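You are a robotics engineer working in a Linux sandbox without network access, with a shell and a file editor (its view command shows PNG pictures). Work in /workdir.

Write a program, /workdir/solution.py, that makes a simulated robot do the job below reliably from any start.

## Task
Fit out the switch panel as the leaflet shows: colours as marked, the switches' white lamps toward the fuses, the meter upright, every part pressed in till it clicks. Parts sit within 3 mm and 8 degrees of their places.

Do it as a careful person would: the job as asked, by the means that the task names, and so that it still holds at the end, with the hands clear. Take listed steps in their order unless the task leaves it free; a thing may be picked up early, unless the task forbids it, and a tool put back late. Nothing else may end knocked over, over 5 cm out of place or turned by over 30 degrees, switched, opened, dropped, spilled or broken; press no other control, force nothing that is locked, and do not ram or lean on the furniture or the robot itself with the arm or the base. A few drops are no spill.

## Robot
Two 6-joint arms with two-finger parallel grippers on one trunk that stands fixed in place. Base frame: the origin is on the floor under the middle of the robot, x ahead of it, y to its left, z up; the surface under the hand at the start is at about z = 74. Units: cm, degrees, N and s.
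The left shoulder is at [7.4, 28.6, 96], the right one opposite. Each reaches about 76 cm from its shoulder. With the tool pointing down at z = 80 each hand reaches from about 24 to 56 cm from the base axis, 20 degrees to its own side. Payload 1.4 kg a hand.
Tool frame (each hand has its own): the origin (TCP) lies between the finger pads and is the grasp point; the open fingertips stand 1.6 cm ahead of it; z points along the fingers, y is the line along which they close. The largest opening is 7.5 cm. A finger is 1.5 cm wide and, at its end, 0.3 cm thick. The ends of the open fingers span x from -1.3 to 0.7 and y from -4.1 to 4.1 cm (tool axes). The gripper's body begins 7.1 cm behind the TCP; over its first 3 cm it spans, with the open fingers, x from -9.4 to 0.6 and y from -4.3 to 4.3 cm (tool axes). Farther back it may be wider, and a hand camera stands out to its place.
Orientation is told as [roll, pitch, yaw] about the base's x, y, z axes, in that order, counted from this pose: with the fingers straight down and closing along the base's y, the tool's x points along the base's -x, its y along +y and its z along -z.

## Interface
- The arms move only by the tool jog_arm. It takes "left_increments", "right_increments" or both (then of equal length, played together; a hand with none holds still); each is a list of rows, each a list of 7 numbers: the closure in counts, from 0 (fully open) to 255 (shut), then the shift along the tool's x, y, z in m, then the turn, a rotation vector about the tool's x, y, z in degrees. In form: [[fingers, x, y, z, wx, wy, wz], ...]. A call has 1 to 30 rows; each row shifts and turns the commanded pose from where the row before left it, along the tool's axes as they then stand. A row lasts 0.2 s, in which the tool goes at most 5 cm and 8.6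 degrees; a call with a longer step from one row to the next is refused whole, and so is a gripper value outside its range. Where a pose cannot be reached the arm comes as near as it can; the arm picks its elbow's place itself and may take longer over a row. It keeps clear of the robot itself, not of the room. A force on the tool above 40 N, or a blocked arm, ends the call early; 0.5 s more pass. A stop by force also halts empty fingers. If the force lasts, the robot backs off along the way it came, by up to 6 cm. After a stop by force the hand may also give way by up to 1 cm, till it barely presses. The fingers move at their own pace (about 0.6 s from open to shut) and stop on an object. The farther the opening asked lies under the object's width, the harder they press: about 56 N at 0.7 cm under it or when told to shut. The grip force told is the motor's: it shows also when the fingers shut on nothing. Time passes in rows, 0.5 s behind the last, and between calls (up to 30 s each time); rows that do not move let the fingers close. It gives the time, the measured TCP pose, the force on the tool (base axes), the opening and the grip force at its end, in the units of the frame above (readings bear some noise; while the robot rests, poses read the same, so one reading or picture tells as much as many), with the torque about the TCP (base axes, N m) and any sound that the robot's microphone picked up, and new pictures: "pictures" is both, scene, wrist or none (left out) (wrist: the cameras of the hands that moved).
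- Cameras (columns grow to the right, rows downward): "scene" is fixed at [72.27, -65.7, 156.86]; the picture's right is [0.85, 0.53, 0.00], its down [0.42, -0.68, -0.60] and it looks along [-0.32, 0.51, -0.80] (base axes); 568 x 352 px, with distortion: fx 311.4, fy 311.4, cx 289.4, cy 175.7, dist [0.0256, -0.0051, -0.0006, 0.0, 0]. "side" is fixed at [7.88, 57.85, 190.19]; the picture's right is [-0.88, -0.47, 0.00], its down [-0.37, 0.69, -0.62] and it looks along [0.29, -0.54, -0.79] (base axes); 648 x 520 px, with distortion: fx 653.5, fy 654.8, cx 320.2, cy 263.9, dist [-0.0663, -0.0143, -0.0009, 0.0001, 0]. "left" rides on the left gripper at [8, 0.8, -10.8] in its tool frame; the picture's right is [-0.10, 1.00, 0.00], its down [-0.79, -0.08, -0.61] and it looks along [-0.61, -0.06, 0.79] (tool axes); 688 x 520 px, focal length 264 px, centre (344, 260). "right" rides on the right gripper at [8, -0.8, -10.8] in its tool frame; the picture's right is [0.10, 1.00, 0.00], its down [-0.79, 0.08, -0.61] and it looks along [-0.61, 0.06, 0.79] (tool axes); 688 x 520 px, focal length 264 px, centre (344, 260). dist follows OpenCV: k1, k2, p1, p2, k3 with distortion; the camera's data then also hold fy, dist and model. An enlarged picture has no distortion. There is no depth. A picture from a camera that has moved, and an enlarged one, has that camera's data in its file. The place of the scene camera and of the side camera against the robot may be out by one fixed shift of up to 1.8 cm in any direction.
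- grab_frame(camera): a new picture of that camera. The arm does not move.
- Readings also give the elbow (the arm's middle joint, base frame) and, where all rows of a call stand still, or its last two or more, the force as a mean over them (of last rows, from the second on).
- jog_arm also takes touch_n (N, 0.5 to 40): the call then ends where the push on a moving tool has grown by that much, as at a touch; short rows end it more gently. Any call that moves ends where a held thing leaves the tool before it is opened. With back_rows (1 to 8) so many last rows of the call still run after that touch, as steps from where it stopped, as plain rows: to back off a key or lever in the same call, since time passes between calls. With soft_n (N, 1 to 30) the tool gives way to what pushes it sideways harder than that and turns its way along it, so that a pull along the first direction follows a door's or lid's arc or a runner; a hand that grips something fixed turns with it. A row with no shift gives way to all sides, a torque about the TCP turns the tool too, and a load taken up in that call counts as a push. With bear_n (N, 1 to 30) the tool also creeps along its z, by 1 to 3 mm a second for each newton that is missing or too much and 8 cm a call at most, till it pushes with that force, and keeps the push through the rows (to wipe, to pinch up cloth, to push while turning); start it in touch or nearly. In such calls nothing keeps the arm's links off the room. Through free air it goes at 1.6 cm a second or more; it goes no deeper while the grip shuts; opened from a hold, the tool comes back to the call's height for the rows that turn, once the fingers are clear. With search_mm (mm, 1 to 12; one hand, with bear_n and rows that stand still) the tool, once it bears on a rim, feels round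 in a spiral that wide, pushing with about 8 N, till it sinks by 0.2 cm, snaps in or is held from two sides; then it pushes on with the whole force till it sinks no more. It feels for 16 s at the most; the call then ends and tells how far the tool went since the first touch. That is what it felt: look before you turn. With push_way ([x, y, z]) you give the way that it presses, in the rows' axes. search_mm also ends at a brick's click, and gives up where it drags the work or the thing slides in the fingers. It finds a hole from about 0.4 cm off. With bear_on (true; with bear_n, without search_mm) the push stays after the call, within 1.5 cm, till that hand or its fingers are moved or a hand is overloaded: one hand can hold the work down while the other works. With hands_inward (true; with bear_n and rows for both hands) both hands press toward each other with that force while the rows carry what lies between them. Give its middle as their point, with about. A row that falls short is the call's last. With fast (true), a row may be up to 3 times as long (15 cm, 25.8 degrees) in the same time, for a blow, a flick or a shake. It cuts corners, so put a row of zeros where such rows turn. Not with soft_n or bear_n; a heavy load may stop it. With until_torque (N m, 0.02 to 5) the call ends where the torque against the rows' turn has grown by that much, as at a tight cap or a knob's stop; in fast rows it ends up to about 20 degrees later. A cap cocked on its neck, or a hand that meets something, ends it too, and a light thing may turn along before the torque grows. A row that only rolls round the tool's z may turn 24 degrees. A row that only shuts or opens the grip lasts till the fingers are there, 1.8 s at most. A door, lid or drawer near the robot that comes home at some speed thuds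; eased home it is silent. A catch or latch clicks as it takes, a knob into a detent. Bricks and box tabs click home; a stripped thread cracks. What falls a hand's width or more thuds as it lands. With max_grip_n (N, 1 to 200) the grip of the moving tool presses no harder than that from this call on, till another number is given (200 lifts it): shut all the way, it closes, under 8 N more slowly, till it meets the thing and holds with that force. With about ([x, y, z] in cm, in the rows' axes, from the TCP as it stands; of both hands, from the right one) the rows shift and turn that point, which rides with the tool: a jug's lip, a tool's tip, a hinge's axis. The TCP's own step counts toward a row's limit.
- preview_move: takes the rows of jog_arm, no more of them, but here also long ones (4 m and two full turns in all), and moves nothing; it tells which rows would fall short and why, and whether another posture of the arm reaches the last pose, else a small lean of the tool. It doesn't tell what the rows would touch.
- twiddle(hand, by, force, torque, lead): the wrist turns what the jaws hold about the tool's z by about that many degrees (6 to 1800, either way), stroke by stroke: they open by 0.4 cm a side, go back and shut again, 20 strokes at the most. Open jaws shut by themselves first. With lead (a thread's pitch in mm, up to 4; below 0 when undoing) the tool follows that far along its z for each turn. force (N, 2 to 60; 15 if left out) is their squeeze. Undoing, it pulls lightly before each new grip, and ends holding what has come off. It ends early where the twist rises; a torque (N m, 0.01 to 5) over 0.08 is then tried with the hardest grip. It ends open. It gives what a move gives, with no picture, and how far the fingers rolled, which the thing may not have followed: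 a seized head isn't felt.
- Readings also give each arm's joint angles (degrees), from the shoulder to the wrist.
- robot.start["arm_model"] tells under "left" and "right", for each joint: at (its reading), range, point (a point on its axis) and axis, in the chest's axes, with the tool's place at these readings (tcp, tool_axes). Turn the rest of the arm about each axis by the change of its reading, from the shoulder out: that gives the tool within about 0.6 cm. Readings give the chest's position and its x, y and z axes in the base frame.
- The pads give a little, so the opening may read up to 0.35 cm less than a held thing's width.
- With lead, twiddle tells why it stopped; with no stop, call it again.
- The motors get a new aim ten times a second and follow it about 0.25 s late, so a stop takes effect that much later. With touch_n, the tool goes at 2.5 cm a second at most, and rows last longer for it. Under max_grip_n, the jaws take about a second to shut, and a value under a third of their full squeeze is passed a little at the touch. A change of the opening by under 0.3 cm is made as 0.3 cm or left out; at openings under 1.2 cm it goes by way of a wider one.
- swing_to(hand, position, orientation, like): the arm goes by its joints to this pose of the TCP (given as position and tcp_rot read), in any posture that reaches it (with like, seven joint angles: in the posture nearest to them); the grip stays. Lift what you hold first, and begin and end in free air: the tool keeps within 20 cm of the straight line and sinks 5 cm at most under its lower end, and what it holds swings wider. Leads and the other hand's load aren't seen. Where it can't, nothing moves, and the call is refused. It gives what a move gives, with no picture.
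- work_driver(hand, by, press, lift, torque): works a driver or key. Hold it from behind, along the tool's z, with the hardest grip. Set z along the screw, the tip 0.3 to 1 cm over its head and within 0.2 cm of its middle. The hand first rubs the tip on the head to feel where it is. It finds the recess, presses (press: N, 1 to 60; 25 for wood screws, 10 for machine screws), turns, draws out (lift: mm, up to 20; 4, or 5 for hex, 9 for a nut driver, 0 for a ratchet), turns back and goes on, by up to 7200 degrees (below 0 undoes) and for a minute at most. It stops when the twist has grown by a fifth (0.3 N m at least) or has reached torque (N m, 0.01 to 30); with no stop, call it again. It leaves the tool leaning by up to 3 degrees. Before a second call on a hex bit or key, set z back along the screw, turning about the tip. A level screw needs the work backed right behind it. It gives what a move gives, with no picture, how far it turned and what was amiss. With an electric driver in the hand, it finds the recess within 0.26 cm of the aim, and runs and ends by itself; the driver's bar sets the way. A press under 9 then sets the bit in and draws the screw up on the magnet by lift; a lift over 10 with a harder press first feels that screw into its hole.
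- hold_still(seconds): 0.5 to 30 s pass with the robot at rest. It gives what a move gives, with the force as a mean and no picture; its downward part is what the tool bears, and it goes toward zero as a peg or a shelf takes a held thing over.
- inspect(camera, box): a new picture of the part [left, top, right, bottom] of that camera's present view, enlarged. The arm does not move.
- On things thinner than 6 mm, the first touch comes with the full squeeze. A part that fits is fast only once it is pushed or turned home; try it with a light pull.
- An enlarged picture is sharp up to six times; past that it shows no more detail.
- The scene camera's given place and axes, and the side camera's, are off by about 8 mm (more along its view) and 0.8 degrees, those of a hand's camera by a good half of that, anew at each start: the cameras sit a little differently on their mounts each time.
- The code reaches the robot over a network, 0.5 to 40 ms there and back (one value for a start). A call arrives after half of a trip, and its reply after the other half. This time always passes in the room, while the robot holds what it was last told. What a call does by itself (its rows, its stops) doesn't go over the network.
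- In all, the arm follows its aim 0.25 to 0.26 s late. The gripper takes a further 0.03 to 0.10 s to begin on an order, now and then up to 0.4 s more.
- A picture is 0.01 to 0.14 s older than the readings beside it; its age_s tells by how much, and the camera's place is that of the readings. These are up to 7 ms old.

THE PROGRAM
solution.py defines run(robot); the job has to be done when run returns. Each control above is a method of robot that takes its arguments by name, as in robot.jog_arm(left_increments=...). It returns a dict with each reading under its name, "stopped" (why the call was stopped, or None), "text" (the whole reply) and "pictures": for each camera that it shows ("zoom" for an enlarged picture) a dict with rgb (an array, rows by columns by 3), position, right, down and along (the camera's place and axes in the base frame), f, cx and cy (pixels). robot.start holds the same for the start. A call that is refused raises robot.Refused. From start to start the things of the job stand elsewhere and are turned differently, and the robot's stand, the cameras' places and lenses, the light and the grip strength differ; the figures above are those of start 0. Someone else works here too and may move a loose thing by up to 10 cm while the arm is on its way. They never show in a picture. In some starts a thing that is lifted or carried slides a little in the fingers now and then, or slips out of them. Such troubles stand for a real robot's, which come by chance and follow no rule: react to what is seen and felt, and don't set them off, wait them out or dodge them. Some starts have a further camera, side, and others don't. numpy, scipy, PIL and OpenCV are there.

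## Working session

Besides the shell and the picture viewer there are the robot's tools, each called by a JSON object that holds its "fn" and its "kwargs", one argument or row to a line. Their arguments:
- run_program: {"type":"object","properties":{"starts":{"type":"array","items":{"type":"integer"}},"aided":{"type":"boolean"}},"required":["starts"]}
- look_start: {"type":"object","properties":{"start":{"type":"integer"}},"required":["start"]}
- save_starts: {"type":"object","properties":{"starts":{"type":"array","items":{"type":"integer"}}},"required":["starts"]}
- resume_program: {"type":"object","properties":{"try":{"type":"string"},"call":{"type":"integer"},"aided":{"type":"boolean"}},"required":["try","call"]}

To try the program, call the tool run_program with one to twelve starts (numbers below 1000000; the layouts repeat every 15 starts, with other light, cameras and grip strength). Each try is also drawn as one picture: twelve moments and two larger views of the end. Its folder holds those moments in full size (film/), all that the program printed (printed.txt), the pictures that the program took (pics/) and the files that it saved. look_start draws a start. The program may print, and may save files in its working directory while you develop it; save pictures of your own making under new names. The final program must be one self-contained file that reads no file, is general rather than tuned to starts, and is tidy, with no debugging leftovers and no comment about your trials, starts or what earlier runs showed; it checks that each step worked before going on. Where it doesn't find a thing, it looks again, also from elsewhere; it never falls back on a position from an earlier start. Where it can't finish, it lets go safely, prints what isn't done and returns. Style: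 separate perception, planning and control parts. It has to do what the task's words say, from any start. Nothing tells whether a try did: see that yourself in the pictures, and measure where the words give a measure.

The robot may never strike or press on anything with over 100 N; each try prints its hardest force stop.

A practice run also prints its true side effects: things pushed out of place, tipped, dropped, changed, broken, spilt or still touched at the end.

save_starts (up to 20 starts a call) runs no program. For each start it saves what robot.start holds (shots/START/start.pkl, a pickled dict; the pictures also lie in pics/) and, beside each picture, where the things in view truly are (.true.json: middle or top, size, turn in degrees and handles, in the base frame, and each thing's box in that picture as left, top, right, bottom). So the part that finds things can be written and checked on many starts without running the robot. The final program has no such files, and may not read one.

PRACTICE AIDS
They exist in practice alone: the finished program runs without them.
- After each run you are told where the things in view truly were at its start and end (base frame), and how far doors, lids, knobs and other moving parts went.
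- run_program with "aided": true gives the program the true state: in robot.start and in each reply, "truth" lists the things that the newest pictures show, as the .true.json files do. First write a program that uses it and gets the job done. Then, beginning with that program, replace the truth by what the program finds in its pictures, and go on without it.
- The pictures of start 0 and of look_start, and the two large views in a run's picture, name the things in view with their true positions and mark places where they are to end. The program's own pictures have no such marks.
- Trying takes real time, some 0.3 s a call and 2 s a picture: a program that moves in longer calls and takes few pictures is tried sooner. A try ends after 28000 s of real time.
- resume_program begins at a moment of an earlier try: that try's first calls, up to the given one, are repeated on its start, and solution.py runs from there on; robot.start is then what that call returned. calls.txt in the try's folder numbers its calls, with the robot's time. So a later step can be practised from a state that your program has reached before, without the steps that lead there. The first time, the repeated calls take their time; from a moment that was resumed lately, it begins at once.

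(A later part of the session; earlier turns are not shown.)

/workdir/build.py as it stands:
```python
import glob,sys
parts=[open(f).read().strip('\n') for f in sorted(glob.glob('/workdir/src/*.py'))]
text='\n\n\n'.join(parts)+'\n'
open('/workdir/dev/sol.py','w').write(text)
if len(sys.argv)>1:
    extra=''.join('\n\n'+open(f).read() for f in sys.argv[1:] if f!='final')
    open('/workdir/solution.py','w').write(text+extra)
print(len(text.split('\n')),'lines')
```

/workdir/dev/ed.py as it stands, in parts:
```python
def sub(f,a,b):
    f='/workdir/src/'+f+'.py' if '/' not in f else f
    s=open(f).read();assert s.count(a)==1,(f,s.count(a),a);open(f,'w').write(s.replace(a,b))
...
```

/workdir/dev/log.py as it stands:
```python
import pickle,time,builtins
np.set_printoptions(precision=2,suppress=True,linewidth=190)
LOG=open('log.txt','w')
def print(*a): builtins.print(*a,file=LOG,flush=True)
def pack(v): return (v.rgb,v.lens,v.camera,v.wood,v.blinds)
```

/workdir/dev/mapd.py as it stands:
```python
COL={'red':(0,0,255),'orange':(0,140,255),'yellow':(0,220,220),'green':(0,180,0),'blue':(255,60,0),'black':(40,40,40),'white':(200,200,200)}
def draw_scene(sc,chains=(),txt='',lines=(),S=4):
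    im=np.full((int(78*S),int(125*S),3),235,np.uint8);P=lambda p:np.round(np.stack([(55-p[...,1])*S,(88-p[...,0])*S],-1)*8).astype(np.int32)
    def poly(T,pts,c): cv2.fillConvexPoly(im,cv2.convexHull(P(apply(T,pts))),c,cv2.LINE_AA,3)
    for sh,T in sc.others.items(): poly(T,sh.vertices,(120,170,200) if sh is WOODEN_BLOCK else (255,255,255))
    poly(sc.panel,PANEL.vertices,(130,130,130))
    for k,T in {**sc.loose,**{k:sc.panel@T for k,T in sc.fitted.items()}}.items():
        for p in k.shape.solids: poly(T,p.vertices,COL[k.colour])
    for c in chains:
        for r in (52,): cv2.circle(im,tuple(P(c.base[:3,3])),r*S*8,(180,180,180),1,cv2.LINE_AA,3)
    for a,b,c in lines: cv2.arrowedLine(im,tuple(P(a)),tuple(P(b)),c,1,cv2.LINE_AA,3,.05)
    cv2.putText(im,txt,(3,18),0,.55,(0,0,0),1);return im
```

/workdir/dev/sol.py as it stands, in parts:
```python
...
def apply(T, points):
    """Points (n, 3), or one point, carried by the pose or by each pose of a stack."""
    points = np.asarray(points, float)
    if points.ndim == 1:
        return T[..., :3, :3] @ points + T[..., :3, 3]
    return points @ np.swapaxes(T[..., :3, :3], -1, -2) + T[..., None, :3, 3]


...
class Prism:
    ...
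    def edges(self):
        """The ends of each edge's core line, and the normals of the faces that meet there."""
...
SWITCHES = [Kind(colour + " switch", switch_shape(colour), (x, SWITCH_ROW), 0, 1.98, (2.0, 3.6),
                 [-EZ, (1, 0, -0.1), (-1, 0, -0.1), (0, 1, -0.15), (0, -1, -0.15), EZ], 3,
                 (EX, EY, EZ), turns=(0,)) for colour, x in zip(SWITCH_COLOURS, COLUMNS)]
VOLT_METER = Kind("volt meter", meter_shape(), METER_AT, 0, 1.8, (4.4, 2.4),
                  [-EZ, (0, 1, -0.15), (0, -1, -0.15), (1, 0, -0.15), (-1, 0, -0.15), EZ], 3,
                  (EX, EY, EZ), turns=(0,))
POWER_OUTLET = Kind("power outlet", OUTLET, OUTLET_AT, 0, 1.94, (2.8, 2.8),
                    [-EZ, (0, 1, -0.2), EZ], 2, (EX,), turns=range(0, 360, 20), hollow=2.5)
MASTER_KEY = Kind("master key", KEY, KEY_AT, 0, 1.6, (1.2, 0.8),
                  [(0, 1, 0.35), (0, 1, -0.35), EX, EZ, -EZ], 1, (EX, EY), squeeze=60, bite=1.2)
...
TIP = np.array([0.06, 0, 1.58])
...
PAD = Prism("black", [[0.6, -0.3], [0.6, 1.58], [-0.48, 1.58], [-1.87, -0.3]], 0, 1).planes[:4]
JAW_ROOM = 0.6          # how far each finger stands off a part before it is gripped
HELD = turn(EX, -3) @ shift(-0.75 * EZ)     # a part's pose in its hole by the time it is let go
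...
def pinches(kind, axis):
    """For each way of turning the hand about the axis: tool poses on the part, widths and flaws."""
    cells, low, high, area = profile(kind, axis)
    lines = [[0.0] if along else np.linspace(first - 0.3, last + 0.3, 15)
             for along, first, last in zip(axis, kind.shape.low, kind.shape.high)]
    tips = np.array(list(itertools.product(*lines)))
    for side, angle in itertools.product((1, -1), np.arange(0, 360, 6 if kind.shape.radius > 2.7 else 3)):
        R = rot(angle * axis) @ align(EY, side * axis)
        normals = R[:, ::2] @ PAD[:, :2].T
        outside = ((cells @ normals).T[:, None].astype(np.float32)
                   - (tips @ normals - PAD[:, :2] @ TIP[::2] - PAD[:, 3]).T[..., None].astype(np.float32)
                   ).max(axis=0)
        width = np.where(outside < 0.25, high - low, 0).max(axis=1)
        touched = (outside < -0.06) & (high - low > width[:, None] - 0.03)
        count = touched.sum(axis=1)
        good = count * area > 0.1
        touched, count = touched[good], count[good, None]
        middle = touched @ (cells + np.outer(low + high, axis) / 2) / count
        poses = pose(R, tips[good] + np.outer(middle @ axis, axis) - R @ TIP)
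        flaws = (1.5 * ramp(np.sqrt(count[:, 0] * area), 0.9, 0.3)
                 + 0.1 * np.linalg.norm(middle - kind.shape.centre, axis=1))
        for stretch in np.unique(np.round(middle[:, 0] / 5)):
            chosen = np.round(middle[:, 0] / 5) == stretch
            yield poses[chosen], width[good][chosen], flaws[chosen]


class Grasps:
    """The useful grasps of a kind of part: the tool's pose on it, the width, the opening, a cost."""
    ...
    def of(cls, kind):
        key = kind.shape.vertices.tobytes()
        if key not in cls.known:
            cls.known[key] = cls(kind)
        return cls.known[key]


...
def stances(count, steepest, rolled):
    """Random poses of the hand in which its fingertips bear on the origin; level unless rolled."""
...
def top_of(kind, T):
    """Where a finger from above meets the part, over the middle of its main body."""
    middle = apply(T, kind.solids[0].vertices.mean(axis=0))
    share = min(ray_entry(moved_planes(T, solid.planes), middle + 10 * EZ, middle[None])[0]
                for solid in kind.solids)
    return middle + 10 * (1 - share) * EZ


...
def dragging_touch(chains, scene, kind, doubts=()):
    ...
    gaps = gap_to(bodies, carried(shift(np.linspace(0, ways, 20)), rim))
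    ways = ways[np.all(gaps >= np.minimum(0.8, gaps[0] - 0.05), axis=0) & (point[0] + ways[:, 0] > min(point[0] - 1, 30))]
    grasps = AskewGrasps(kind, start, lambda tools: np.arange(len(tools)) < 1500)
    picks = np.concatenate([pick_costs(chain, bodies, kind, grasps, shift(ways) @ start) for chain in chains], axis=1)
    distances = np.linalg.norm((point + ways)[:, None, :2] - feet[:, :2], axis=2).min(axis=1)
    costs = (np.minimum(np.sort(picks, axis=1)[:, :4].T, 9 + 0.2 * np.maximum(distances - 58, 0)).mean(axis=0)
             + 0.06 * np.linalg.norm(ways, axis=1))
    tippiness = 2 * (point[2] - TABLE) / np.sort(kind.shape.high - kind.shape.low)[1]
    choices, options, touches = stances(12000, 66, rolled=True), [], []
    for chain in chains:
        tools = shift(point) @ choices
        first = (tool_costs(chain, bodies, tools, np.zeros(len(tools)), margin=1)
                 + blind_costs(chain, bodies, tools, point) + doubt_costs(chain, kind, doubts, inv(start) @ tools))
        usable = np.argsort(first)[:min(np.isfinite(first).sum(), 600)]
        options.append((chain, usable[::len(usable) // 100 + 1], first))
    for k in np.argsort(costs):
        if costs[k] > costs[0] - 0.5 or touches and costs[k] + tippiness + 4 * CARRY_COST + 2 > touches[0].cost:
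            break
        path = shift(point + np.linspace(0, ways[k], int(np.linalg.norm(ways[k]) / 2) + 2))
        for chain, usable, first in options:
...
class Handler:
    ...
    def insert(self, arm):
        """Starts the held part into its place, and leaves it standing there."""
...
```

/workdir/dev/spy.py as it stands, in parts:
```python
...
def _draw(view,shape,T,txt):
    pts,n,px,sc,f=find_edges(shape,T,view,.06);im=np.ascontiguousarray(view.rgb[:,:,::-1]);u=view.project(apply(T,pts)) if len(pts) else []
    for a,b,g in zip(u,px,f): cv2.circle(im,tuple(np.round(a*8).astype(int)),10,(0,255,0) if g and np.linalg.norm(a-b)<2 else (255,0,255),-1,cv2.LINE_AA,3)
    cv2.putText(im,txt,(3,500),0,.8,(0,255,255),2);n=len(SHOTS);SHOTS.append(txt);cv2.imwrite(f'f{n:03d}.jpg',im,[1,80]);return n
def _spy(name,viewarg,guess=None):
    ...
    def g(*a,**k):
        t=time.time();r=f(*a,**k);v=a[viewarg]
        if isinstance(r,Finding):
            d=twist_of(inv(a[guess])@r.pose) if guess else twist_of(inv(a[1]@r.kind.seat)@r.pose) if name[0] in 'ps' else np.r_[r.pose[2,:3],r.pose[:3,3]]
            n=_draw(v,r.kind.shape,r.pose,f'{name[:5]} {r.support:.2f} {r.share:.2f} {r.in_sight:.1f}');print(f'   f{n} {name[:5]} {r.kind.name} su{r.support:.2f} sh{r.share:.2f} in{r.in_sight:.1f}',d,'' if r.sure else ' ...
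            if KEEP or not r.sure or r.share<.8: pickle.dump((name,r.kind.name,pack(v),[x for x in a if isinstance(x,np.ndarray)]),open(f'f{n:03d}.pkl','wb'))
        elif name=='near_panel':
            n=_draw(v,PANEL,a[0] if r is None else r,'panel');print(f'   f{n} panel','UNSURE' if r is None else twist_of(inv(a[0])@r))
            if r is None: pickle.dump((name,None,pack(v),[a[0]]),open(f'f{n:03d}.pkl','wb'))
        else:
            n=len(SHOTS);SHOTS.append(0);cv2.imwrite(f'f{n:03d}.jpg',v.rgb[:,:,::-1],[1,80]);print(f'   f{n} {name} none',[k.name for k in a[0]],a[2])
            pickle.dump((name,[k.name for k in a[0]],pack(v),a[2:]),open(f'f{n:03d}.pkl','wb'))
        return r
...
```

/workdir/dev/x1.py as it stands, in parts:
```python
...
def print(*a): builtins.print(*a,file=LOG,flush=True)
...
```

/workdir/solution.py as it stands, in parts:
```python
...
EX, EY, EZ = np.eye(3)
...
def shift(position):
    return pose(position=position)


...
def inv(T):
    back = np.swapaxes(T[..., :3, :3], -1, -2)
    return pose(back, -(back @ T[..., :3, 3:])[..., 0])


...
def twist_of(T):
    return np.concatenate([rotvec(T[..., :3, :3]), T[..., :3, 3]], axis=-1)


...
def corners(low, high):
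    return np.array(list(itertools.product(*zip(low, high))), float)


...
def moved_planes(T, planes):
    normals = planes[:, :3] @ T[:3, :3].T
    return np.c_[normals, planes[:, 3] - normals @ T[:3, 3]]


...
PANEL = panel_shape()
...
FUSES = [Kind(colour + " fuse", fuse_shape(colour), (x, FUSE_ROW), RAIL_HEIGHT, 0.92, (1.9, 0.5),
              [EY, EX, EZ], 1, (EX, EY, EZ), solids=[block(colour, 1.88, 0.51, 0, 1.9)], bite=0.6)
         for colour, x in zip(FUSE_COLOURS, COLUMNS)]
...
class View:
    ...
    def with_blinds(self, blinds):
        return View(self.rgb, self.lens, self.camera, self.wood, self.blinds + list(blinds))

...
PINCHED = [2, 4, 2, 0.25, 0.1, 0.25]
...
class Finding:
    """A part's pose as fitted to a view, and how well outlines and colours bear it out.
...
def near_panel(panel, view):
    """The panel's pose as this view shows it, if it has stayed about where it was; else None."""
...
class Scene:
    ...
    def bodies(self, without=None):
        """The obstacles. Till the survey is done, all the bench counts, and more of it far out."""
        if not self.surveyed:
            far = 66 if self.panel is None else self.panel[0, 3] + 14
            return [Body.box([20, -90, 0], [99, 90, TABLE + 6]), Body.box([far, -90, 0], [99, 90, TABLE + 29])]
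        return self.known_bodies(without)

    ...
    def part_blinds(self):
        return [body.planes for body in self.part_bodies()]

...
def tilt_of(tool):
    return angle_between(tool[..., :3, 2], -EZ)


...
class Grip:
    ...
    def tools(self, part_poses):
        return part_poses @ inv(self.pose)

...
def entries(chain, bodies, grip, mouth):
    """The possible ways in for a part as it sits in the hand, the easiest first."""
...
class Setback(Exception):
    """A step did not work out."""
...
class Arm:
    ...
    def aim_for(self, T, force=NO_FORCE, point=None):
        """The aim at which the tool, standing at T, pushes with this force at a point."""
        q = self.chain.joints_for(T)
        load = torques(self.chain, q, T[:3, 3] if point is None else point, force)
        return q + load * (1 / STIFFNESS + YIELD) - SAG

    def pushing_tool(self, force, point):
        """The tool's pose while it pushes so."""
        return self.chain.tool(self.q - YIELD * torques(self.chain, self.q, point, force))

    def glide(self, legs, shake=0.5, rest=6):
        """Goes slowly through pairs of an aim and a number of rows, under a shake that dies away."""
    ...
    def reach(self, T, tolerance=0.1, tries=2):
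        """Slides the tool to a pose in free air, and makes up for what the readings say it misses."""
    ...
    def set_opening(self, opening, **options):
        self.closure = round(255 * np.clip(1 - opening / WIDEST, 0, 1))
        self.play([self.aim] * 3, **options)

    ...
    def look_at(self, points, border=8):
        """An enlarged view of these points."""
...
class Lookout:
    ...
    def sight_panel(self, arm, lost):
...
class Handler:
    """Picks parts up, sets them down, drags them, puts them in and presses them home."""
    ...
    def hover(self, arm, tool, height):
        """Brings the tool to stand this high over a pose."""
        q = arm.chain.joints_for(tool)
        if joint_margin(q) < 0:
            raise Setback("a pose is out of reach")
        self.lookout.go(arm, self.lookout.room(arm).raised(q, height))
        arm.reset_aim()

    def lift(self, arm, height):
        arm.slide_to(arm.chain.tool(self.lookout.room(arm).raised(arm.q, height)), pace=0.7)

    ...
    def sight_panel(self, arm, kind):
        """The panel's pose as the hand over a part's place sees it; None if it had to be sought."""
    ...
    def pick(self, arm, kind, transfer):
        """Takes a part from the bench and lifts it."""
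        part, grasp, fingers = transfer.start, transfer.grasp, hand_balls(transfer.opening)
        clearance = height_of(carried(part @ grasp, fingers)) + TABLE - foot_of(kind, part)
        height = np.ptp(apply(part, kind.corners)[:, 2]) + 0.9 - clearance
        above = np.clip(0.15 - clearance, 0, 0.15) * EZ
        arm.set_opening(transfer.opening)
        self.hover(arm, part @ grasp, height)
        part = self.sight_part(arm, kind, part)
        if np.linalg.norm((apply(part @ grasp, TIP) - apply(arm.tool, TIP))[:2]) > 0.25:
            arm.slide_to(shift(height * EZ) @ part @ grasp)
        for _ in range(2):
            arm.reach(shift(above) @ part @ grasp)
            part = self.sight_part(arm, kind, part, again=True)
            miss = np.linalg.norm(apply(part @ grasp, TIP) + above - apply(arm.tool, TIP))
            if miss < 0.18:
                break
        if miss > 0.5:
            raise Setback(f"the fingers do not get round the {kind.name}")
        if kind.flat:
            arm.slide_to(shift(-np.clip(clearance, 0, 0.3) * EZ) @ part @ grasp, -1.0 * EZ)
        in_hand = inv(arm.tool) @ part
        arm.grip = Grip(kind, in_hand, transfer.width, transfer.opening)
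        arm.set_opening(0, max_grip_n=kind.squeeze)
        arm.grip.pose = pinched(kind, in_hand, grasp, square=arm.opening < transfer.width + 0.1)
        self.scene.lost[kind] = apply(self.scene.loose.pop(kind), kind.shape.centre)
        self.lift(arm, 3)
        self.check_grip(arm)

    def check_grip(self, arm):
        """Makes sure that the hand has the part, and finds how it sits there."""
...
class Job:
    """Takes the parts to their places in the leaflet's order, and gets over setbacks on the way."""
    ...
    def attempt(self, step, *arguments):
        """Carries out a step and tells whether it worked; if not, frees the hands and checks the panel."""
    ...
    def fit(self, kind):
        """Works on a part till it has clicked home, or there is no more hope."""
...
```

View /workdir/v/a.png

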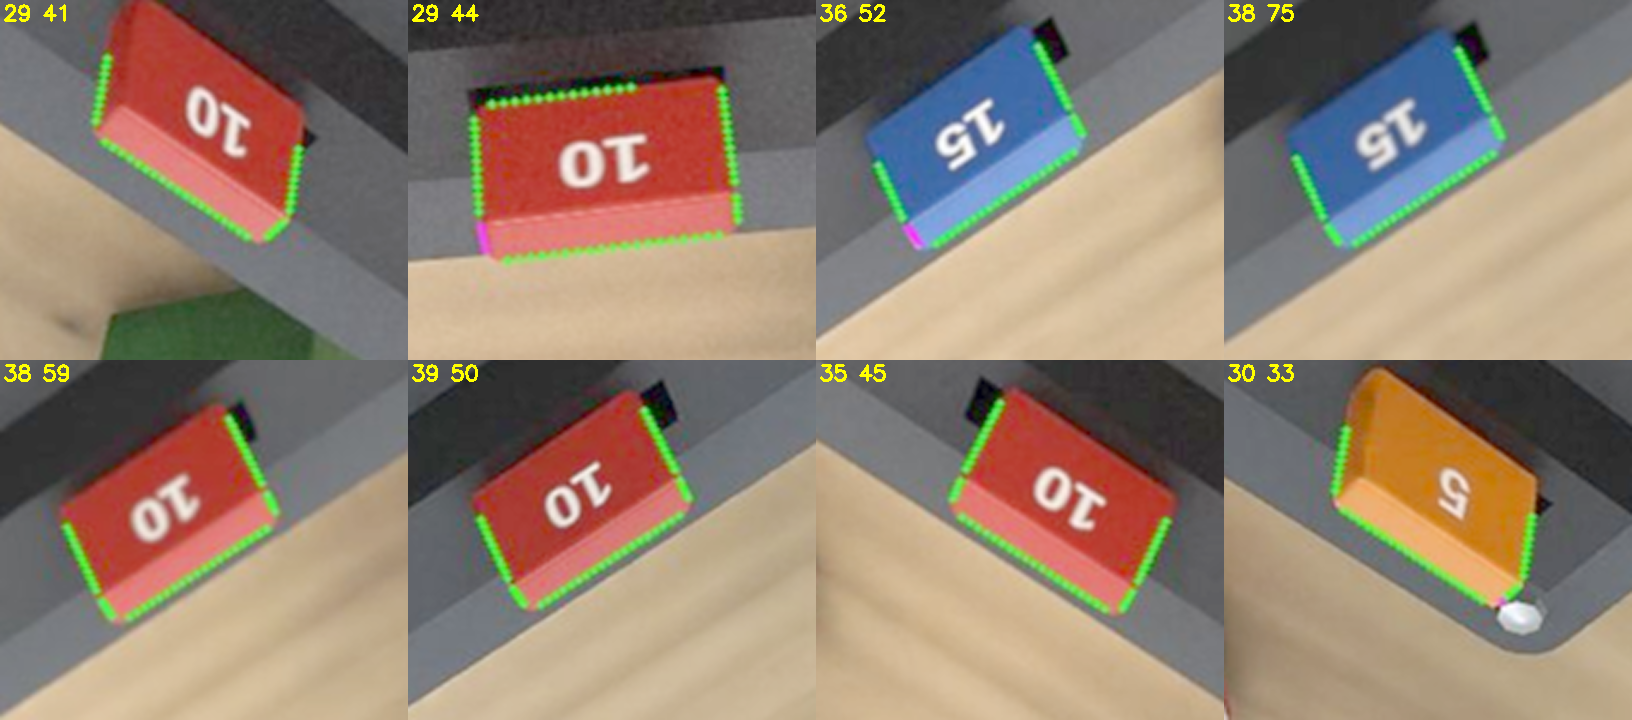

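```bash
cd /workdir
cat dev/ed.py; python3 - <<'E'
import sys;sys.path.insert(0,'/workdir/dev')
from ed import *
sub('g2_grasps','''        outside = ((cells @ normals).T[:, None].astype(np.float32)
                   - (tips @ normals - PAD[:, :2] @ TIP[::2] - PAD[:, 3]).T[..., None].astype(np.float32)
                   ).max(axis=0)
        width = np.where(outside < 0.25, high - low, 0).max(axis=1)
        touched = (outside < -0.06) & (high - low > width[:, None] - 0.03)
''','''        edges = tips @ normals - PAD[:, :2] @ TIP[::2] - PAD[:, 3]
        outside = (cells @ normals).T[:, None].astype(np.float32) - edges.T[..., None].astype(np.float32)
        width = np.where(np.all(outside < PAD_DOUBT[:, None, None], axis=0), high - low, 0).max(axis=1)
        touched = (outside.max(axis=0) < -0.06) & (high - low > width[:, None] - 0.03)
''')
sub('g2_grasps','''JAW_ROOM = 0.6 ''','''PAD_DOUBT = np.array([0.25, 0.25, 0.45, 0.25])      # how far beyond each edge it may catch a flange
JAW_ROOM = 0.6 ''')
sub('g4_touches','''    middle = apply(T, kind.solids[0].vertices.mean(axis=0))
''','''    middle = apply(T, (kind.shape if kind.flat else kind).solids[0].vertices.mean(axis=0))
''')
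sub('g4_touches','''    choices, options, touches = stances(12000, 66, rolled=True), [], []
''','''    choices, options, touches = stances(12000, 66, rolled=True), [], []
    if kind.flat:       # shut fingertips in line with the blades could wedge between them
        choices = choices[np.abs(choices[:, :3, 1] @ start[:3, 0]) < 0.85]
''')
E
python3 build.py >/dev/null; cd dev; python3 -c "
from sol import *
print(PAD)
for k in (SWITCHES[0],VOLT_METER,POWER_OUTLET,MASTER_KEY): print(k.name,len(Grasps.of(k).poses))
"; cat t5.py | head -40; grep -n "def blinds" -B1 -A14 ../src/*.py | cut -d- -f3- | head -50; grep -n "^class Finding" -A32 ../src/f*.py | cut -d- -f3-
```

```text
def sub(f,a,b):
    f='/workdir/src/'+f+'.py' if '/' not in f else f
    s=open(f).read();assert s.count(a)==1,(f,s.count(a),a);open(f,'w').write(s.replace(a,b))
def between(f,a,b,new):
    f='/workdir/src/'+f+'.py' if '/' not in f else f
    s=open(f).read();i=s.index(a);j=s.index(b,i) if b else len(s);open(f,'w').write(s[:i]+new+s[j:])
[[ 1.          0.          0.         -0.6       ]
 [ 0.          1.         -0.         -1.58      ]
 [-0.80408724  0.59451131  0.         -1.32528975]
 [ 0.         -1.          0.         -0.3       ]]
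yellow switch 550
volt meter 360
power outlet 197
master key 321
from t3 import *
exec(open('mapd.py').read())
LEAF={0:(80.9,-11.7,-93),4:(86.8,7.6,-92),5:(80.4,9.7,-84)}
def scene_of(s):
    sc=true_scene(s,np.random.default_rng(s));x,y,a=LEAF.get(s,(sc.panel[0,3]+32.3,sc.panel[1,3],-90))
    if s in LEAF or 'panel leaflet' not in things(s): sc.others[LEAFLET]=pose(rot((a+90)*EZ)@rot(90*EX),[x,y,TABLE])
    sc.others.setdefault(WOODEN_BLOCK,pose(rot(-90*EZ),[sc.panel[0,3]+9,sc.panel[1,3]-26.2,TABLE]))
    return sc
def describe(ch,sc,k,m):
    if m is None: return 'NONE'
    c=ch[HANDS.index(m.hand)];b=sc.bodies(without=k);tool=shift(m.point)@m.stance if isinstance(m,Touch) else m.start@m.grasp
    g=gap_to(b,carried(tool,hand_balls(m.opening)));bl=blind_costs(c,b,tool[None],apply(sc.loose[k],k.shape.centre)+.2*EZ)[0]
    x=f'{m.hand[0]}{tilt_of(tool):.0f}'+(f' way{m.way[:2].round()}' if isinstance(m,Touch) else f'>{tilt_of(m.goal@m.grasp):.0f}')
    return f"{getattr(m,'purpose','DRAG')} {x} c{m.cost:.1f}"+(f' g{g:.1f}' if g<.6 else '')+(' BLIND' if bl else '')+(f' m{joint_margin(c.joints_for(tool)):.0f}' if joint_margin(c.joints_for(tool))<6 else '')
def play(ch,sc,k,out,lines):
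    for n in range(7):
        m=next_move(ch,sc,k,(),False);out.append(describe(ch,sc,k,m))
        if m is None: sc.loose.pop(k);return
        a=apply(sc.loose[k],k.shape.centre)
        if isinstance(m,Touch): sc.loose[k]=shift(m.way)@sc.loose[k];lines.append((a,a+m.way,(0,0,255)))
        elif m.purpose=='fit': sc.loose.pop(k);sc.fitted[k]=k.seat;return
        else: sc.loose[k]=m.goal
    out.append('LOOP')
if __name__=='__main__':
  for s in map(int,sys.argv[1:]):
    st=pickle.load(open(f'/workdir/shots/{s}/start.pkl','rb'));ch=[Chain(st,h) for h in HANDS];sc=scene_of(s);print('==',s,sc.panel[:2,3])
    for k in PARTS:
        if k not in sc.loose: continue
        t=time.time();out=[];p=apply(sc.loose[k],k.shape.centre)[:2].round();play(ch,sc,k,out,[]);print(s,k.name,p,' | '.join(out),f't{time.time()-t:.0f}',flush=True)

../src/g3_transfers.py:40:    def blinds(self, without=None):
        return [body.planes for body in self.known_bodies(without)]

    def part_blinds(self):
        return [body.planes for body in self.part_bodies()]

    def print_blinds(self):
        """The leaflet, and the coloured marks on the panel: they are not to be taken for parts."""
        return ([body.planes for body in self.furniture([LEAFLET])]
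                + [moved_planes(self.panel, prism.planes) for prism in PANEL.prisms if prism.colour in TINTS])

    def without(self, kinds):
        """The scene with these loose parts gone."""
        other = copy.copy(self)
        other.loose = {kind: T for kind, T in self.loose.items() if kind not in kinds}
../src/f3_recognising.py:15:class Finding:
    """A part's pose as fitted to a view, and how well outlines and colours bear it out.

    Where it is known which part to expect, very good outlines do without the colours.
    """

    def __init__(self, kind, guess, view, spread, reach=0.4, least_support=0.1, known=False, **options):
        reaches = [r for r in (0.7, 0.4, 0.25, 0.12, 0.07, 0.05) if r <= reach]
        fit = fit_shape(kind.shape, guess, [view], spread, reaches, **options)
        patch = patch_for(kind.shape, view, apply(fit.pose, kind.shape.centre), 0.3, 2)
        self.kind, self.pose, self.share = kind, fit.pose, fit.share * (fit.count > 25)
        self.support, self.in_sight = patch.support(kind.shape, fit.pose)
        self.score = (self.support + self.share) / 2 * ramp(self.in_sight, 0, 0.3)
        outlined = known and self.share > (0.74 if kind.clear else 0.8)
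        self.sure = outlined or self.share > 0.68 and self.support > least_support


def best_of(findings):
    return max(findings, key=lambda finding: finding.score, default=None)


def either_way(kind, T):
    """The pose, and for a part with a mark also the pose with the mark at the other end."""
    return [T, T @ turn(EZ, 180)] if kind.marked else [T]


def leaning_finding(kind, guesses, view, height):
    """The best fit of a part that leans on something, with its foot at this height."""
    tilts = [np.eye(4)] + [turn(rot(angle * EZ) @ EX, 22) for angle in range(0, 360, 60)]
    finding = best_of(Finding(kind, about(apply(T, kind.shape.centre), tilt) @ T, view, LEANING)
                      for T in guesses for tilt in tilts)
    finding = Finding(kind, finding.pose, view, LEANING)
    ray = apply(finding.pose, kind.shape.centre) - view.eye
```

```bash
cd /workdir && python3 - <<'E'
import sys;sys.path.insert(0,'/workdir/dev')
from ed import *
sub('j_handling','''        arm.set_opening(0, max_grip_n=kind.squeeze)
''','''        arm.set_opening(0, max_grip_n=kind.squeeze)
        if transfer.purpose != "fetch" and arm.opening > transfer.width + 0.3:
            arm.grip = None
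            arm.set_opening(transfer.opening)
            raise Setback(f"the jaws have caught the {kind.name} by an edge")
''')
E
cat > dev/y9.py <<'E'
# probe: fuse entry strategies
def _measure(H,arm,tag):
    sc,grip=H.scene,arm.grip;kind=grip.kind
    bl=sc.part_blinds()+[moved_planes(arm.tool@grip.pose,kind.hull)]
    v=arm.look_at(apply(sc.panel@kind.mouth,corners([-7,-5,0],[7,5,0])))
    P=near_panel(sc.panel,v.with_blinds(bl))
    if P is None: return f'{tag}:nopanel',None
    held=arm.tool@grip.pose
    v2=arm.look_at(apply(held,kind.corners),14)
    rail=[moved_planes(P,p.planes) for p in PANEL.prisms[:2]]
    f=Finding(kind,held,v2.with_blinds(rail),PINCHED,.25,least_support=-.6,known=True,axes=arm.tool[:3,:3])
    n=_draw(v2.with_blinds(rail),kind.shape,f.pose,tag)
    if tag[-1]=='e': pickle.dump((kind.name,pack(v),pack(v2),sc.panel,P,held,arm.tool,[k.name for k in sc.fitted]),open(f'f{n:03d}.pkl','wb'))
    r=twist_of(inv(P@kind.mouth)@held);d=twist_of(inv(held)@f.pose);pm=twist_of(inv(sc.panel)@P)
    return f'{tag} f{n} true{r[3:]} tilt{r[:2].round()} slip{d[[0,4,5]]} sh{f.share:.2f} pan{pm[3:]}',r
def _trial(H,arm,strategy):
    sc,grip=H.scene,arm.grip;kind=grip.kind
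    way=entries(arm.chain,sc.bodies(),grip,sc.panel@kind.mouth)[0]
    tool=grip.tools(sc.panel@kind.mouth@way.slant);eye=(tool@arm.chain.mount)[2,3]-sc.panel[2,3]
    H.hover(arm,tool,max(1.0,4.5-eye));H.check_grip(arm);panel=H.sight_panel(arm,kind)
    if panel is None: return
    mouth=panel@kind.mouth;point=mouth[:3,3];way=entries(arm.chain,sc.bodies(),grip,mouth)[0]
    aim=lambda T,f:arm.aim_for(grip.tools(mouth@T),-f*EZ,point)
    part=lambda f:inv(mouth)@arm.pushing_tool(-f*EZ,point)@grip.pose
    out=[f'PROBE S{strategy} {arm.hand[0]} {kind.name[0]} way{way.way[:2]} lean{tilt_of(tool):.0f}']
    def note(tag): out.append(f'enc{part(2)[:3,3]} '+_measure(H,arm,tag)[0])
    if strategy==0:
        arm.reach(grip.tools(mouth@shift(.3*EZ)@way.first))
        arm.glide([(aim(shift(-.15*EZ)@way.first,1),8),(aim(way.swept,2),12)],rest=8)
        place=(part(2)@inv(way.tilt))[:3,3]*[1,1,0]+.03*way.way
        arm.glide([(aim(shift(place)@way.last,2),12)])
    elif strategy==1:
        arm.reach(grip.tools(mouth@shift(.25*EZ)@way.slant));note('1a')
        arm.glide([(aim(shift(-.3*EZ)@way.slant,0),8),(aim(way.last,2),10)],rest=8)
    elif strategy==2:
        arm.reach(grip.tools(mouth@shift(.25*EZ)@way.slant))
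        miss=part(0)[:3,3]
        for depth,f in ((.05,0),(.3,0),(.55,1),(.75,2)):
            arm.glide([(aim(shift(-depth*EZ)@way.slant,f),3)],shake=.8,rest=7)
    note(f'{strategy}e');print('\n      '.join(out),'clicks',arm.clicks)
    arm.glide([(arm.aim_for(arm.tool),3)],shake=0,rest=1)
    H.lift(arm,1.3)
_insert=Handler.insert
def _ins2(H,arm):
    if arm.grip.kind.flat and not getattr(arm.grip.kind,'probed',0):
        arm.grip.kind.probed=1;c=arm.clicks
        for s in np.roll([1,0,2,1,0,2],FUSES.index(arm.grip.kind)):
            _trial(H,arm,s)
    _insert(H,arm)
Handler.insert=_ins2
def _work(J):
    if J.attempt(J.survey):
        for k in FUSES: J.fit(k)
    J.attempt(J.lookout.park);return []
Job.work=_work
E
python3 build.py dev/log.py dev/spy.py dev/y9.py; python3 -m py_compile solution.py; cd dev; (python3 t5.py 0 8 13 > /tmp/t5a.txt 2>&1 &); sleep 1
```

```text
2700 lines
```

{"fn": "run_program", "kwargs": {
  "starts": [28,29,30,31,33,34,35,38]
}}

```text
start 28: the program ran to its end; ended at 1904 s after 843 calls; force stops 0; side effects: none; picture: runs/029_start28/film.png
truly, at the start (base frame, cm): yellow panel switch middle [46.2, 20.7, 75.2], turned 172.0 degrees; orange panel fuse middle [64.3, -19.3, 74.2], turned -146.0 degrees; blue panel switch middle [49.2, 9.7, 75.2], turned -74.0 degrees; red panel fuse middle [50.9, -36.6, 74.2], turned -62.0 degrees; green panel switch middle [30.6, 12.0, 75.2], turned -176.0 degrees; blue panel fuse middle [42.3, -43.1, 74.2], turned 177.0 degrees; red panel switch middle [62.3, 15.4, 75.2], turned -119.0 degrees; yellow panel fuse middle [63.1, -28.9, 74.2], turned 122.0 degrees; volt meter middle [35.4, -31.9, 75.4], turned 32.0 degrees; round power outlet middle [42.7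, -33.3, 75.5], turned -142.0 degrees; master key middle [66.9, -44.1, 74.9], turned 168.0 degrees; fuse cover middle [63.7, 8.3, 75.2], turned -179.0 degrees; switch panel middle [48.5, -15.0, 76.4], turned -90.0 degrees; fuse block middle [57.5, -41.2, 74.8], turned -90.0 degrees
truly, at the end (base frame, cm): yellow panel switch middle [46.2, 20.7, 75.2], turned 172.0 degrees; orange panel fuse middle [50.6, -5.7, 78.8], turned 86.0 degrees; blue panel switch middle [49.2, 9.7, 75.2], turned -74.0 degrees; red panel fuse middle [50.3, -9.7, 78.8], turned 84.0 degrees; green panel switch middle [30.6, 12.0, 75.2], turned -176.0 degrees; blue panel fuse middle [49.9, -13.7, 78.8], turned 85.0 degrees; red panel switch middle [62.3, 15.4, 75.2], turned -119.0 degrees; yellow panel fuse middle [49.5, -17.7, 78.8], turned -95.0 degrees; volt meter middle [35.4, -31.9, 75.4], turned 32.0 degrees; round power outlet middle [42.7, -33.3, 75.5], turned -142.0 degrees; master key middle [66.9, -44.1, 74.9], turned 168.0 degrees; fuse cover middle [63.7, 8.3, 75.2], turned -179.0 degrees

start 29: the program crashed; ended at 844 s after 379 calls; force stops 0; side effects: panel fuse pump is still touched; picture: runs/029_start29/film.png
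truly, at the start (base frame, cm): yellow panel switch middle [50.6, 16.7, 75.2], turned 16.0 degrees; orange panel fuse middle [37.1, -15.8, 74.2], turned 108.0 degrees; blue panel switch middle [40.4, 12.7, 75.2], turned 5.0 degrees; red panel fuse middle [60.6, -9.2, 74.2], turned -150.0 degrees; green panel switch middle [60.5, 7.4, 75.2], turned -120.0 degrees; blue panel fuse middle [40.6, -25.5, 74.2], turned -73.0 degrees; red panel switch middle [42.3, 35.9, 75.2], turned 64.0 degrees; yellow panel fuse middle [66.6, -41.6, 74.2], turned -54.0 degrees; volt meter middle [65.3, -35.3, 75.4], turned -130.0 degrees; round power outlet middle [33.4, -23.6, 75.5], turned -89.0 degrees; master key middle [28.3, -34.8, 74.9], turned -25.0 degrees; fuse cover middle [74.2, 18.6, 75.2], turned 134.0 degrees; switch panel middle [48.5, -5.0, 76.4], turned -90.0 degrees; fuse block middle [57.5, -31.2, 74.8], turned -90.0 degrees
truly, at the end (base frame, cm): yellow panel switch middle [50.6, 16.7, 75.2], turned 16.0 degrees; orange panel fuse middle [44.5, 6.2, 78.8], turned 107.0 degrees; blue panel switch middle [40.4, 12.7, 75.2], turned 5.0 degrees; red panel fuse middle [46.3, 1.9, 80.4], turned 108.0 degrees; green panel switch middle [60.5, 7.4, 75.2], turned -120.0 degrees; blue panel fuse middle [40.6, -25.5, 74.2], turned -73.0 degrees; red panel switch middle [42.3, 35.9, 75.2], turned 64.0 degrees; yellow panel fuse middle [66.6, -41.6, 74.2], turned -54.0 degrees; volt meter middle [65.3, -35.3, 75.4], turned -130.0 degrees; round power outlet middle [33.4, -23.6, 75.5], turned -89.0 degrees; master key middle [28.3, -34.8, 74.9], turned -25.0 degrees; fuse cover middle [74.2, 18.6, 75.2], turned 134.0 degrees; switch panel middle [43.9, -5.0, 76.4],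 turned -72.0 degrees; fuse block middle [57.5, -31.2, 74.8], turned -90.0 degrees; panel leaflet middle [80.6, -13.1, 87.3], turned -92.0 degrees
Traceback (most recent call last):
  File "solution.py", line 2811, in run
    try: _run(Counted(robot))
         ~~~~^^^^^^^^^^^^^^^^
  File "solution.py", line 2695, in run
    left_over = Job(robot).work()
  File "solution.py", line 2868, in _work
    for k in FUSES: J.fit(k)
                    ~~~~~^^^
  File "solution.py", line 2737, in g
    r=f(self,*a,**k)
  File "solution.py", line 2675, in fit
    self.attempt(self.push_home if standing else self.advance, kind)
    ~~~~~~~~~~~~^^^^^^^^^^^^^^^^^^^^^^^^^^^^^^^^^^^^^^^^^^^^^^^^^^^^
  File "solution.py", line 2767, in _attempt
    return _att(J,logged,*a)
  File "solution.py", line 2606, in attempt
    if self.works(step, *arguments):
       ~~~~~~~~~~^^^^^^^^^^^^^^^^^^
  File "solution.py", line 2598, in works
    step(*arguments)
    ~~~~^^^^^^^^^^^^
  File "solution.py", line 2762, in logged
    try: step(*a)
         ~~~~^^^^
  File "solution.py", line 2653, in advance
    self.carry(kind, move)
    ~~~~~~~~~~^^^^^^^^^^^^
  File "solution.py", line 2737, in g
    r=f(self,*a,**k)
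  File "solution.py", line 2626, in carry
    self.handler.insert(arm)
    ~~~~~~~~~~~~~~~~~~~^^^^^
  File "solution.py", line 2863, in _ins2
    _trial(H,arm,s)
    ~~~~~~^^^^^^^^^
  File "solution.py", line 2837, in _trial
    mouth=panel@kind.mouth;point=mouth[:3,3];way=entries(arm.chain,sc.bodies(),grip,mouth)[0]
                                                 ~~~~~~~~~~~~~~~~~~~~~~~~~~~~~~~~~~~~~~~~~^^^
IndexError: list index out of range

start 30: the program ran to its end; ended at 1972 s after 880 calls; force stops 0; side effects: none; picture: runs/029_start30/film.png
truly, at the start (base frame, cm): yellow panel switch middle [40.3, 19.5, 75.2], turned -166.0 degrees; orange panel fuse middle [60.8, -14.7, 74.2], turned 112.0 degrees; blue panel switch middle [34.3, -2.0, 75.2], turned 66.0 degrees; red panel fuse middle [66.6, -45.4, 74.2], turned 127.0 degrees; green panel switch middle [49.9, 25.4, 75.2], turned 95.0 degrees; blue panel fuse middle [47.5, -31.6, 74.2], turned 180.0 degrees; red panel switch middle [63.3, 0.7, 75.2], turned -47.0 degrees; yellow panel fuse middle [29.2, -27.2, 74.2], turned -131.0 degrees; volt meter middle [36.2, -38.8, 75.4], turned 109.0 degrees; round power outlet middle [46.8, -46.1, 75.5], turned -113.0 degrees; master key middle [53.5, -32.0, 74.9], turned -1.0 degrees; fuse cover middle [65.6, 18.2, 75.2], turned -97.0 degrees; switch panel middle [48.5, -10.0, 76.4], turned -90.0 degrees
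truly, at the end (base frame, cm): yellow panel switch middle [40.3, 19.5, 75.2], turned -166.0 degrees; orange panel fuse middle [33.4, -1.5, 78.8], turned 126.0 degrees; blue panel switch middle [22.5, -8.5, 75.2], turned 119.0 degrees; red panel fuse middle [35.8, -4.6, 78.8], turned 128.0 degrees; green panel switch middle [49.9, 25.4, 75.2], turned 95.0 degrees; blue panel fuse middle [38.3, -7.8, 78.8], turned 127.0 degrees; red panel switch middle [63.3, 0.7, 75.2], turned -47.0 degrees; yellow panel fuse middle [40.8, -10.9, 78.8], turned 126.0 degrees; volt meter middle [36.2, -38.8, 75.4], turned 109.0 degrees; round power outlet middle [46.8, -46.1, 75.5], turned -113.0 degrees; master key middle [53.5, -32.0, 74.9], turned -1.0 degrees; fuse cover middle [65.6, 18.2, 75.2], turned -97.0 degrees

start 31: the program ran to its end; ended at 1625 s after 742 calls; force stops 0; side effects: none; picture: runs/029_start31/film.png
truly, at the start (base frame, cm): yellow panel switch middle [47.5, 15.1, 75.2], turned 51.0 degrees; orange panel fuse middle [36.5, -11.0, 74.2], turned 10.0 degrees; blue panel switch middle [37.4, 2.5, 75.2], turned 81.0 degrees; red panel fuse middle [64.9, -16.9, 74.2], turned -58.0 degrees; green panel switch middle [42.1, 24.2, 75.2], turned -38.0 degrees; blue panel fuse middle [45.9, -32.1, 74.2], turned -36.0 degrees; red panel switch middle [29.5, 6.5, 75.2], turned -37.0 degrees; yellow panel fuse middle [66.7, -36.5, 74.2], turned 110.0 degrees; volt meter middle [42.1, -47.9, 75.4], turned 43.0 degrees; round power outlet middle [48.9, -38.5, 75.5], turned -109.0 degrees; master key middle [37.9, -27.4, 74.9], turned -133.0 degrees; fuse cover middle [62.8, 5.5, 75.2], turned -110.0 degrees; switch panel middle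 [48.5, -10.0, 76.4], turned -90.0 degrees; fuse block middle [57.5, -36.2, 74.8], turned -90.0 degrees
truly, at the end (base frame, cm): yellow panel switch middle [47.5, 15.1, 75.2], turned 51.0 degrees; orange panel fuse middle [27.4, -5.2, 78.8], turned 142.0 degrees; blue panel switch middle [28.3, 2.6, 75.2], turned -47.0 degrees; red panel fuse middle [30.5, -7.7, 78.8], turned 143.0 degrees; green panel switch middle [42.1, 24.2, 75.2], turned -38.0 degrees; blue panel fuse middle [33.7, -10.1, 78.8], turned 141.0 degrees; red panel switch middle [29.2, 6.8, 75.2], turned -46.0 degrees; yellow panel fuse middle [36.9, -12.6, 78.7], turned 141.0 degrees; volt meter middle [42.1, -47.9, 75.4], turned 43.0 degrees; round power outlet middle [48.9, -38.5, 75.5], turned -109.0 degrees; master key middle [37.1, -28.3, 74.9], turned -128.0 degrees; fuse cover middle [62.8, 5.5, 75.2], turned -110.0 degrees

start 33: the program ran to its end; ended at 2174 s after 987 calls; force stops 7, the hardest at 42 N; side effects: none; picture: runs/029_start33/film.png
truly, at the start (base frame, cm): yellow panel switch middle [34.9, 12.2, 75.2], turned 144.0 degrees; orange panel fuse middle [69.6, -35.0, 74.2], turned -89.0 degrees; blue panel switch middle [49.2, 17.3, 75.2], turned 105.0 degrees; red panel fuse middle [63.4, -9.0, 74.2], turned 88.0 degrees; green panel switch middle [45.4, 30.1, 75.2], turned -91.0 degrees; blue panel fuse middle [51.3, -38.1, 74.2], turned -151.0 degrees; red panel switch middle [57.1, 16.4, 75.2], turned -46.0 degrees; yellow panel fuse middle [63.9, -32.8, 74.2], turned -15.0 degrees; volt meter middle [44.0, -49.8, 75.4], turned -115.0 degrees; round power outlet middle [40.3, -31.0, 75.5], turned 128.0 degrees; master key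 middle [65.3, -25.8, 74.9], turned -114.0 degrees; fuse cover middle [62.2, 2.0, 75.2], turned 116.0 degrees; switch panel middle [48.5, -10.0, 76.4], turned -90.0 degrees; fuse block middle [57.5, -36.2, 74.8], turned -90.0 degrees
truly, at the end (base frame, cm): yellow panel switch middle [29.1, 11.8, 75.2], turned 147.0 degrees; orange panel fuse middle [25.2, -7.2, 78.8], turned 146.0 degrees; blue panel switch middle [49.2, 17.3, 75.2], turned 105.0 degrees; red panel fuse middle [28.6, -9.4, 78.8], turned 146.0 degrees; green panel switch middle [45.4, 30.1, 75.2], turned -91.0 degrees; blue panel fuse middle [31.9, -11.6, 78.8], turned 145.0 degrees; red panel switch middle [57.1, 16.4, 75.2], turned -46.0 degrees; yellow panel fuse middle [35.3, -13.8, 79.0], turned 140.0 degrees; volt meter middle [44.0, -49.8, 75.4], turned -115.0 degrees; round power outlet middle [40.3, -31.0, 75.5], turned 128.0 degrees; master key middle [65.3, -25.8, 74.9], turned -114.0 degrees; fuse cover middle [62.2, 2.0, 75.2], turned 116.0 degrees

start 34: the program ran to its end; ended at 2786 s after 1216 calls; force stops 0; side effects: none; picture: runs/029_start34/film.png
truly, at the start (base frame, cm): yellow panel switch middle [33.3, 17.5, 75.2], turned -158.0 degrees; orange panel fuse middle [53.8, -33.8, 74.2], turned 161.0 degrees; blue panel switch middle [70.3, 35.8, 75.2], turned -164.0 degrees; red panel fuse middle [51.0, -24.6, 74.2], turned -85.0 degrees; green panel switch middle [56.4, 26.0, 75.2], turned -107.0 degrees; blue panel fuse middle [75.3, -29.1, 74.2], turned -145.0 degrees; red panel switch middle [43.7, 29.0, 75.2], turned 136.0 degrees; yellow panel fuse middle [70.2, -20.5, 74.2], turned 34.0 degrees; volt meter middle [65.4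, -1.8, 75.4], turned -130.0 degrees; round power outlet middle [41.1, -2.8, 75.5], turned 147.0 degrees; master key middle [61.8, -39.7, 74.9], turned -40.0 degrees; fuse cover middle [70.0, 15.7, 75.2], turned 96.0 degrees; switch panel middle [53.5, 5.0, 76.4], turned -90.0 degrees
truly, at the end (base frame, cm): yellow panel switch middle [32.2, 17.8, 75.2], turned -166.0 degrees; orange panel fuse middle [32.1, 28.4, 75.0], turned 82.0 degrees; blue panel switch middle [70.3, 35.8, 75.2], turned -164.0 degrees; red panel fuse middle [40.7, 8.4, 78.8], turned 103.0 degrees; green panel switch middle [56.4, 26.0, 75.2], turned -107.0 degrees; blue panel fuse middle [41.6, 4.5, 78.8], turned 106.0 degrees; red panel switch middle [43.7, 29.0, 75.2], turned 136.0 degrees; yellow panel fuse middle [42.6, 0.6, 78.8], turned 105.0 degrees; volt meter middle [65.4, -1.8, 75.4], turned -130.0 degrees; round power outlet middle [31.5, -7.2, 75.5], turned 118.0 degrees; master key middle [36.7, -26.8, 74.9], turned -163.0 degrees; fuse cover middle [70.0, 15.7, 75.2], turned 96.0 degrees

start 35: the program ran to its end; ended at 2761 s after 1115 calls; force stops 0; side effects: none; picture: runs/029_start35/film.png
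truly, at the start (base frame, cm): yellow panel switch middle [36.2, 30.2, 75.2], turned -84.0 degrees; orange panel fuse middle [36.7, -14.9, 74.2], turned 42.0 degrees; blue panel switch middle [47.4, 36.0, 75.2], turned -45.0 degrees; red panel fuse middle [57.1, 13.2, 74.2], turned -83.0 degrees; green panel switch middle [62.1, 24.6, 75.2], turned 60.0 degrees; blue panel fuse middle [35.5, 11.5, 74.2], turned 28.0 degrees; red panel switch middle [62.4, 11.7, 75.2], turned 146.0 degrees; yellow panel fuse middle [77.2, -15.2, 74.2], turned -108.0 degrees; volt meter middle [32.8, -3.5, 75.4], turned -125.0 degrees; round power outlet middle [43.9, -29.1, 75.5], turned -79.0 degrees; master key middle [61.4, -1.8, 74.9], turned -55.0 degrees; fuse cover middle [60.5, 44.0, 75.2], turned 119.0 degrees; switch panel middle [48.5, 10.0, 76.4], turned -90.0 degrees; fuse block middle [57.5, -16.2, 74.8], turned -90.0 degrees
truly, at the end (base frame, cm): yellow panel switch middle [36.2, 30.2, 75.2], turned -84.0 degrees; orange panel fuse middle [41.2, 22.3, 79.2], turned 115.0 degrees; blue panel switch middle [47.4, 36.0, 75.2], turned -45.0 degrees; red panel fuse middle [33.9, 12.5, 78.8], turned 123.0 degrees; green panel switch middle [62.1, 24.6, 75.2], turned 60.0 degrees; blue panel fuse middle [36.0, 9.2, 78.8], turned 120.0 degrees; red panel switch middle [62.4, 11.7, 75.2], turned 146.0 degrees; yellow panel fuse middle [38.1, 5.8, 78.8], turned 122.0 degrees; volt meter middle [29.6, -5.7, 75.4], turned -147.0 degrees; round power outlet middle [43.9, -29.1, 75.5], turned -79.0 degrees; master key middle [61.4, -1.8, 74.9], turned -55.0 degrees; fuse cover middle [60.5, 44.0, 75.2], turned 119.0 degrees

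start 38: the program ran to its end; ended at 2977 s after 1228 calls; force stops 1, the hardest at 40 N; side effects: panel key on the floor; picture: runs/029_start38/film.png
truly, at the start (base frame, cm): yellow panel switch middle [54.7, 16.7, 75.2], turned -10.0 degrees; orange panel fuse middle [67.0, -18.0, 74.2], turned -142.0 degrees; blue panel switch middle [49.8, 7.1, 75.2], turned 44.0 degrees; red panel fuse middle [43.2, -37.6, 74.2], turned -180.0 degrees; green panel switch middle [42.5, 20.5, 75.2], turned -76.0 degrees; blue panel fuse middle [49.0, -52.6, 74.2], turned 49.0 degrees; red panel switch middle [39.1, 4.0, 75.2], turned -42.0 degrees; yellow panel fuse middle [62.5, -36.1, 74.2], turned 93.0 degrees; volt meter middle [62.4, -3.2, 75.4], turned -34.0 degrees; round power outlet middle [48.2, -38.1, 75.5], turned 71.0 degrees; master key middle [27.8, -25.1, 74.9], turned -29.0 degrees; fuse cover middle [62.1, 12.4, 75.2], turned -97.0 degrees; switch panel middle [48.5, -15.0, 76.4], turned -90.0 degrees; fuse block middle [57.5, -41.2, 74.8], turned -90.0 degrees
truly, at the end (base frame, cm): yellow panel switch middle [54.7, 16.7, 75.2], turned -10.0 degrees; orange panel fuse middle [28.5, -31.3, 78.8], turned 154.0 degrees; blue panel switch middle [49.8, 7.1, 75.2], turned 44.0 degrees; red panel fuse middle [32.1, -33.0, 78.8], turned 155.0 degrees; green panel switch middle [42.5, 20.5, 75.2], turned -76.0 degrees; blue panel fuse middle [35.7, -34.7, 78.8], turned -28.0 degrees; red panel switch middle [39.1, 4.0, 75.2], turned -42.0 degrees; yellow panel fuse middle [39.3, -36.4, 78.7], turned 155.0 degrees; volt meter middle [62.4, -3.2, 75.4], turned -34.0 degrees; round power outlet middle [41.9, -55.9, 75.7],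 turned 138.0 degrees; master key middle [91.8, 6.7, 0.9], turned 51.0 degrees; fuse cover middle [62.1, 12.4, 75.2], turned -97.0 degrees; switch panel middle [36.3, -39.3, 76.4], turned -25.0 degrees
```

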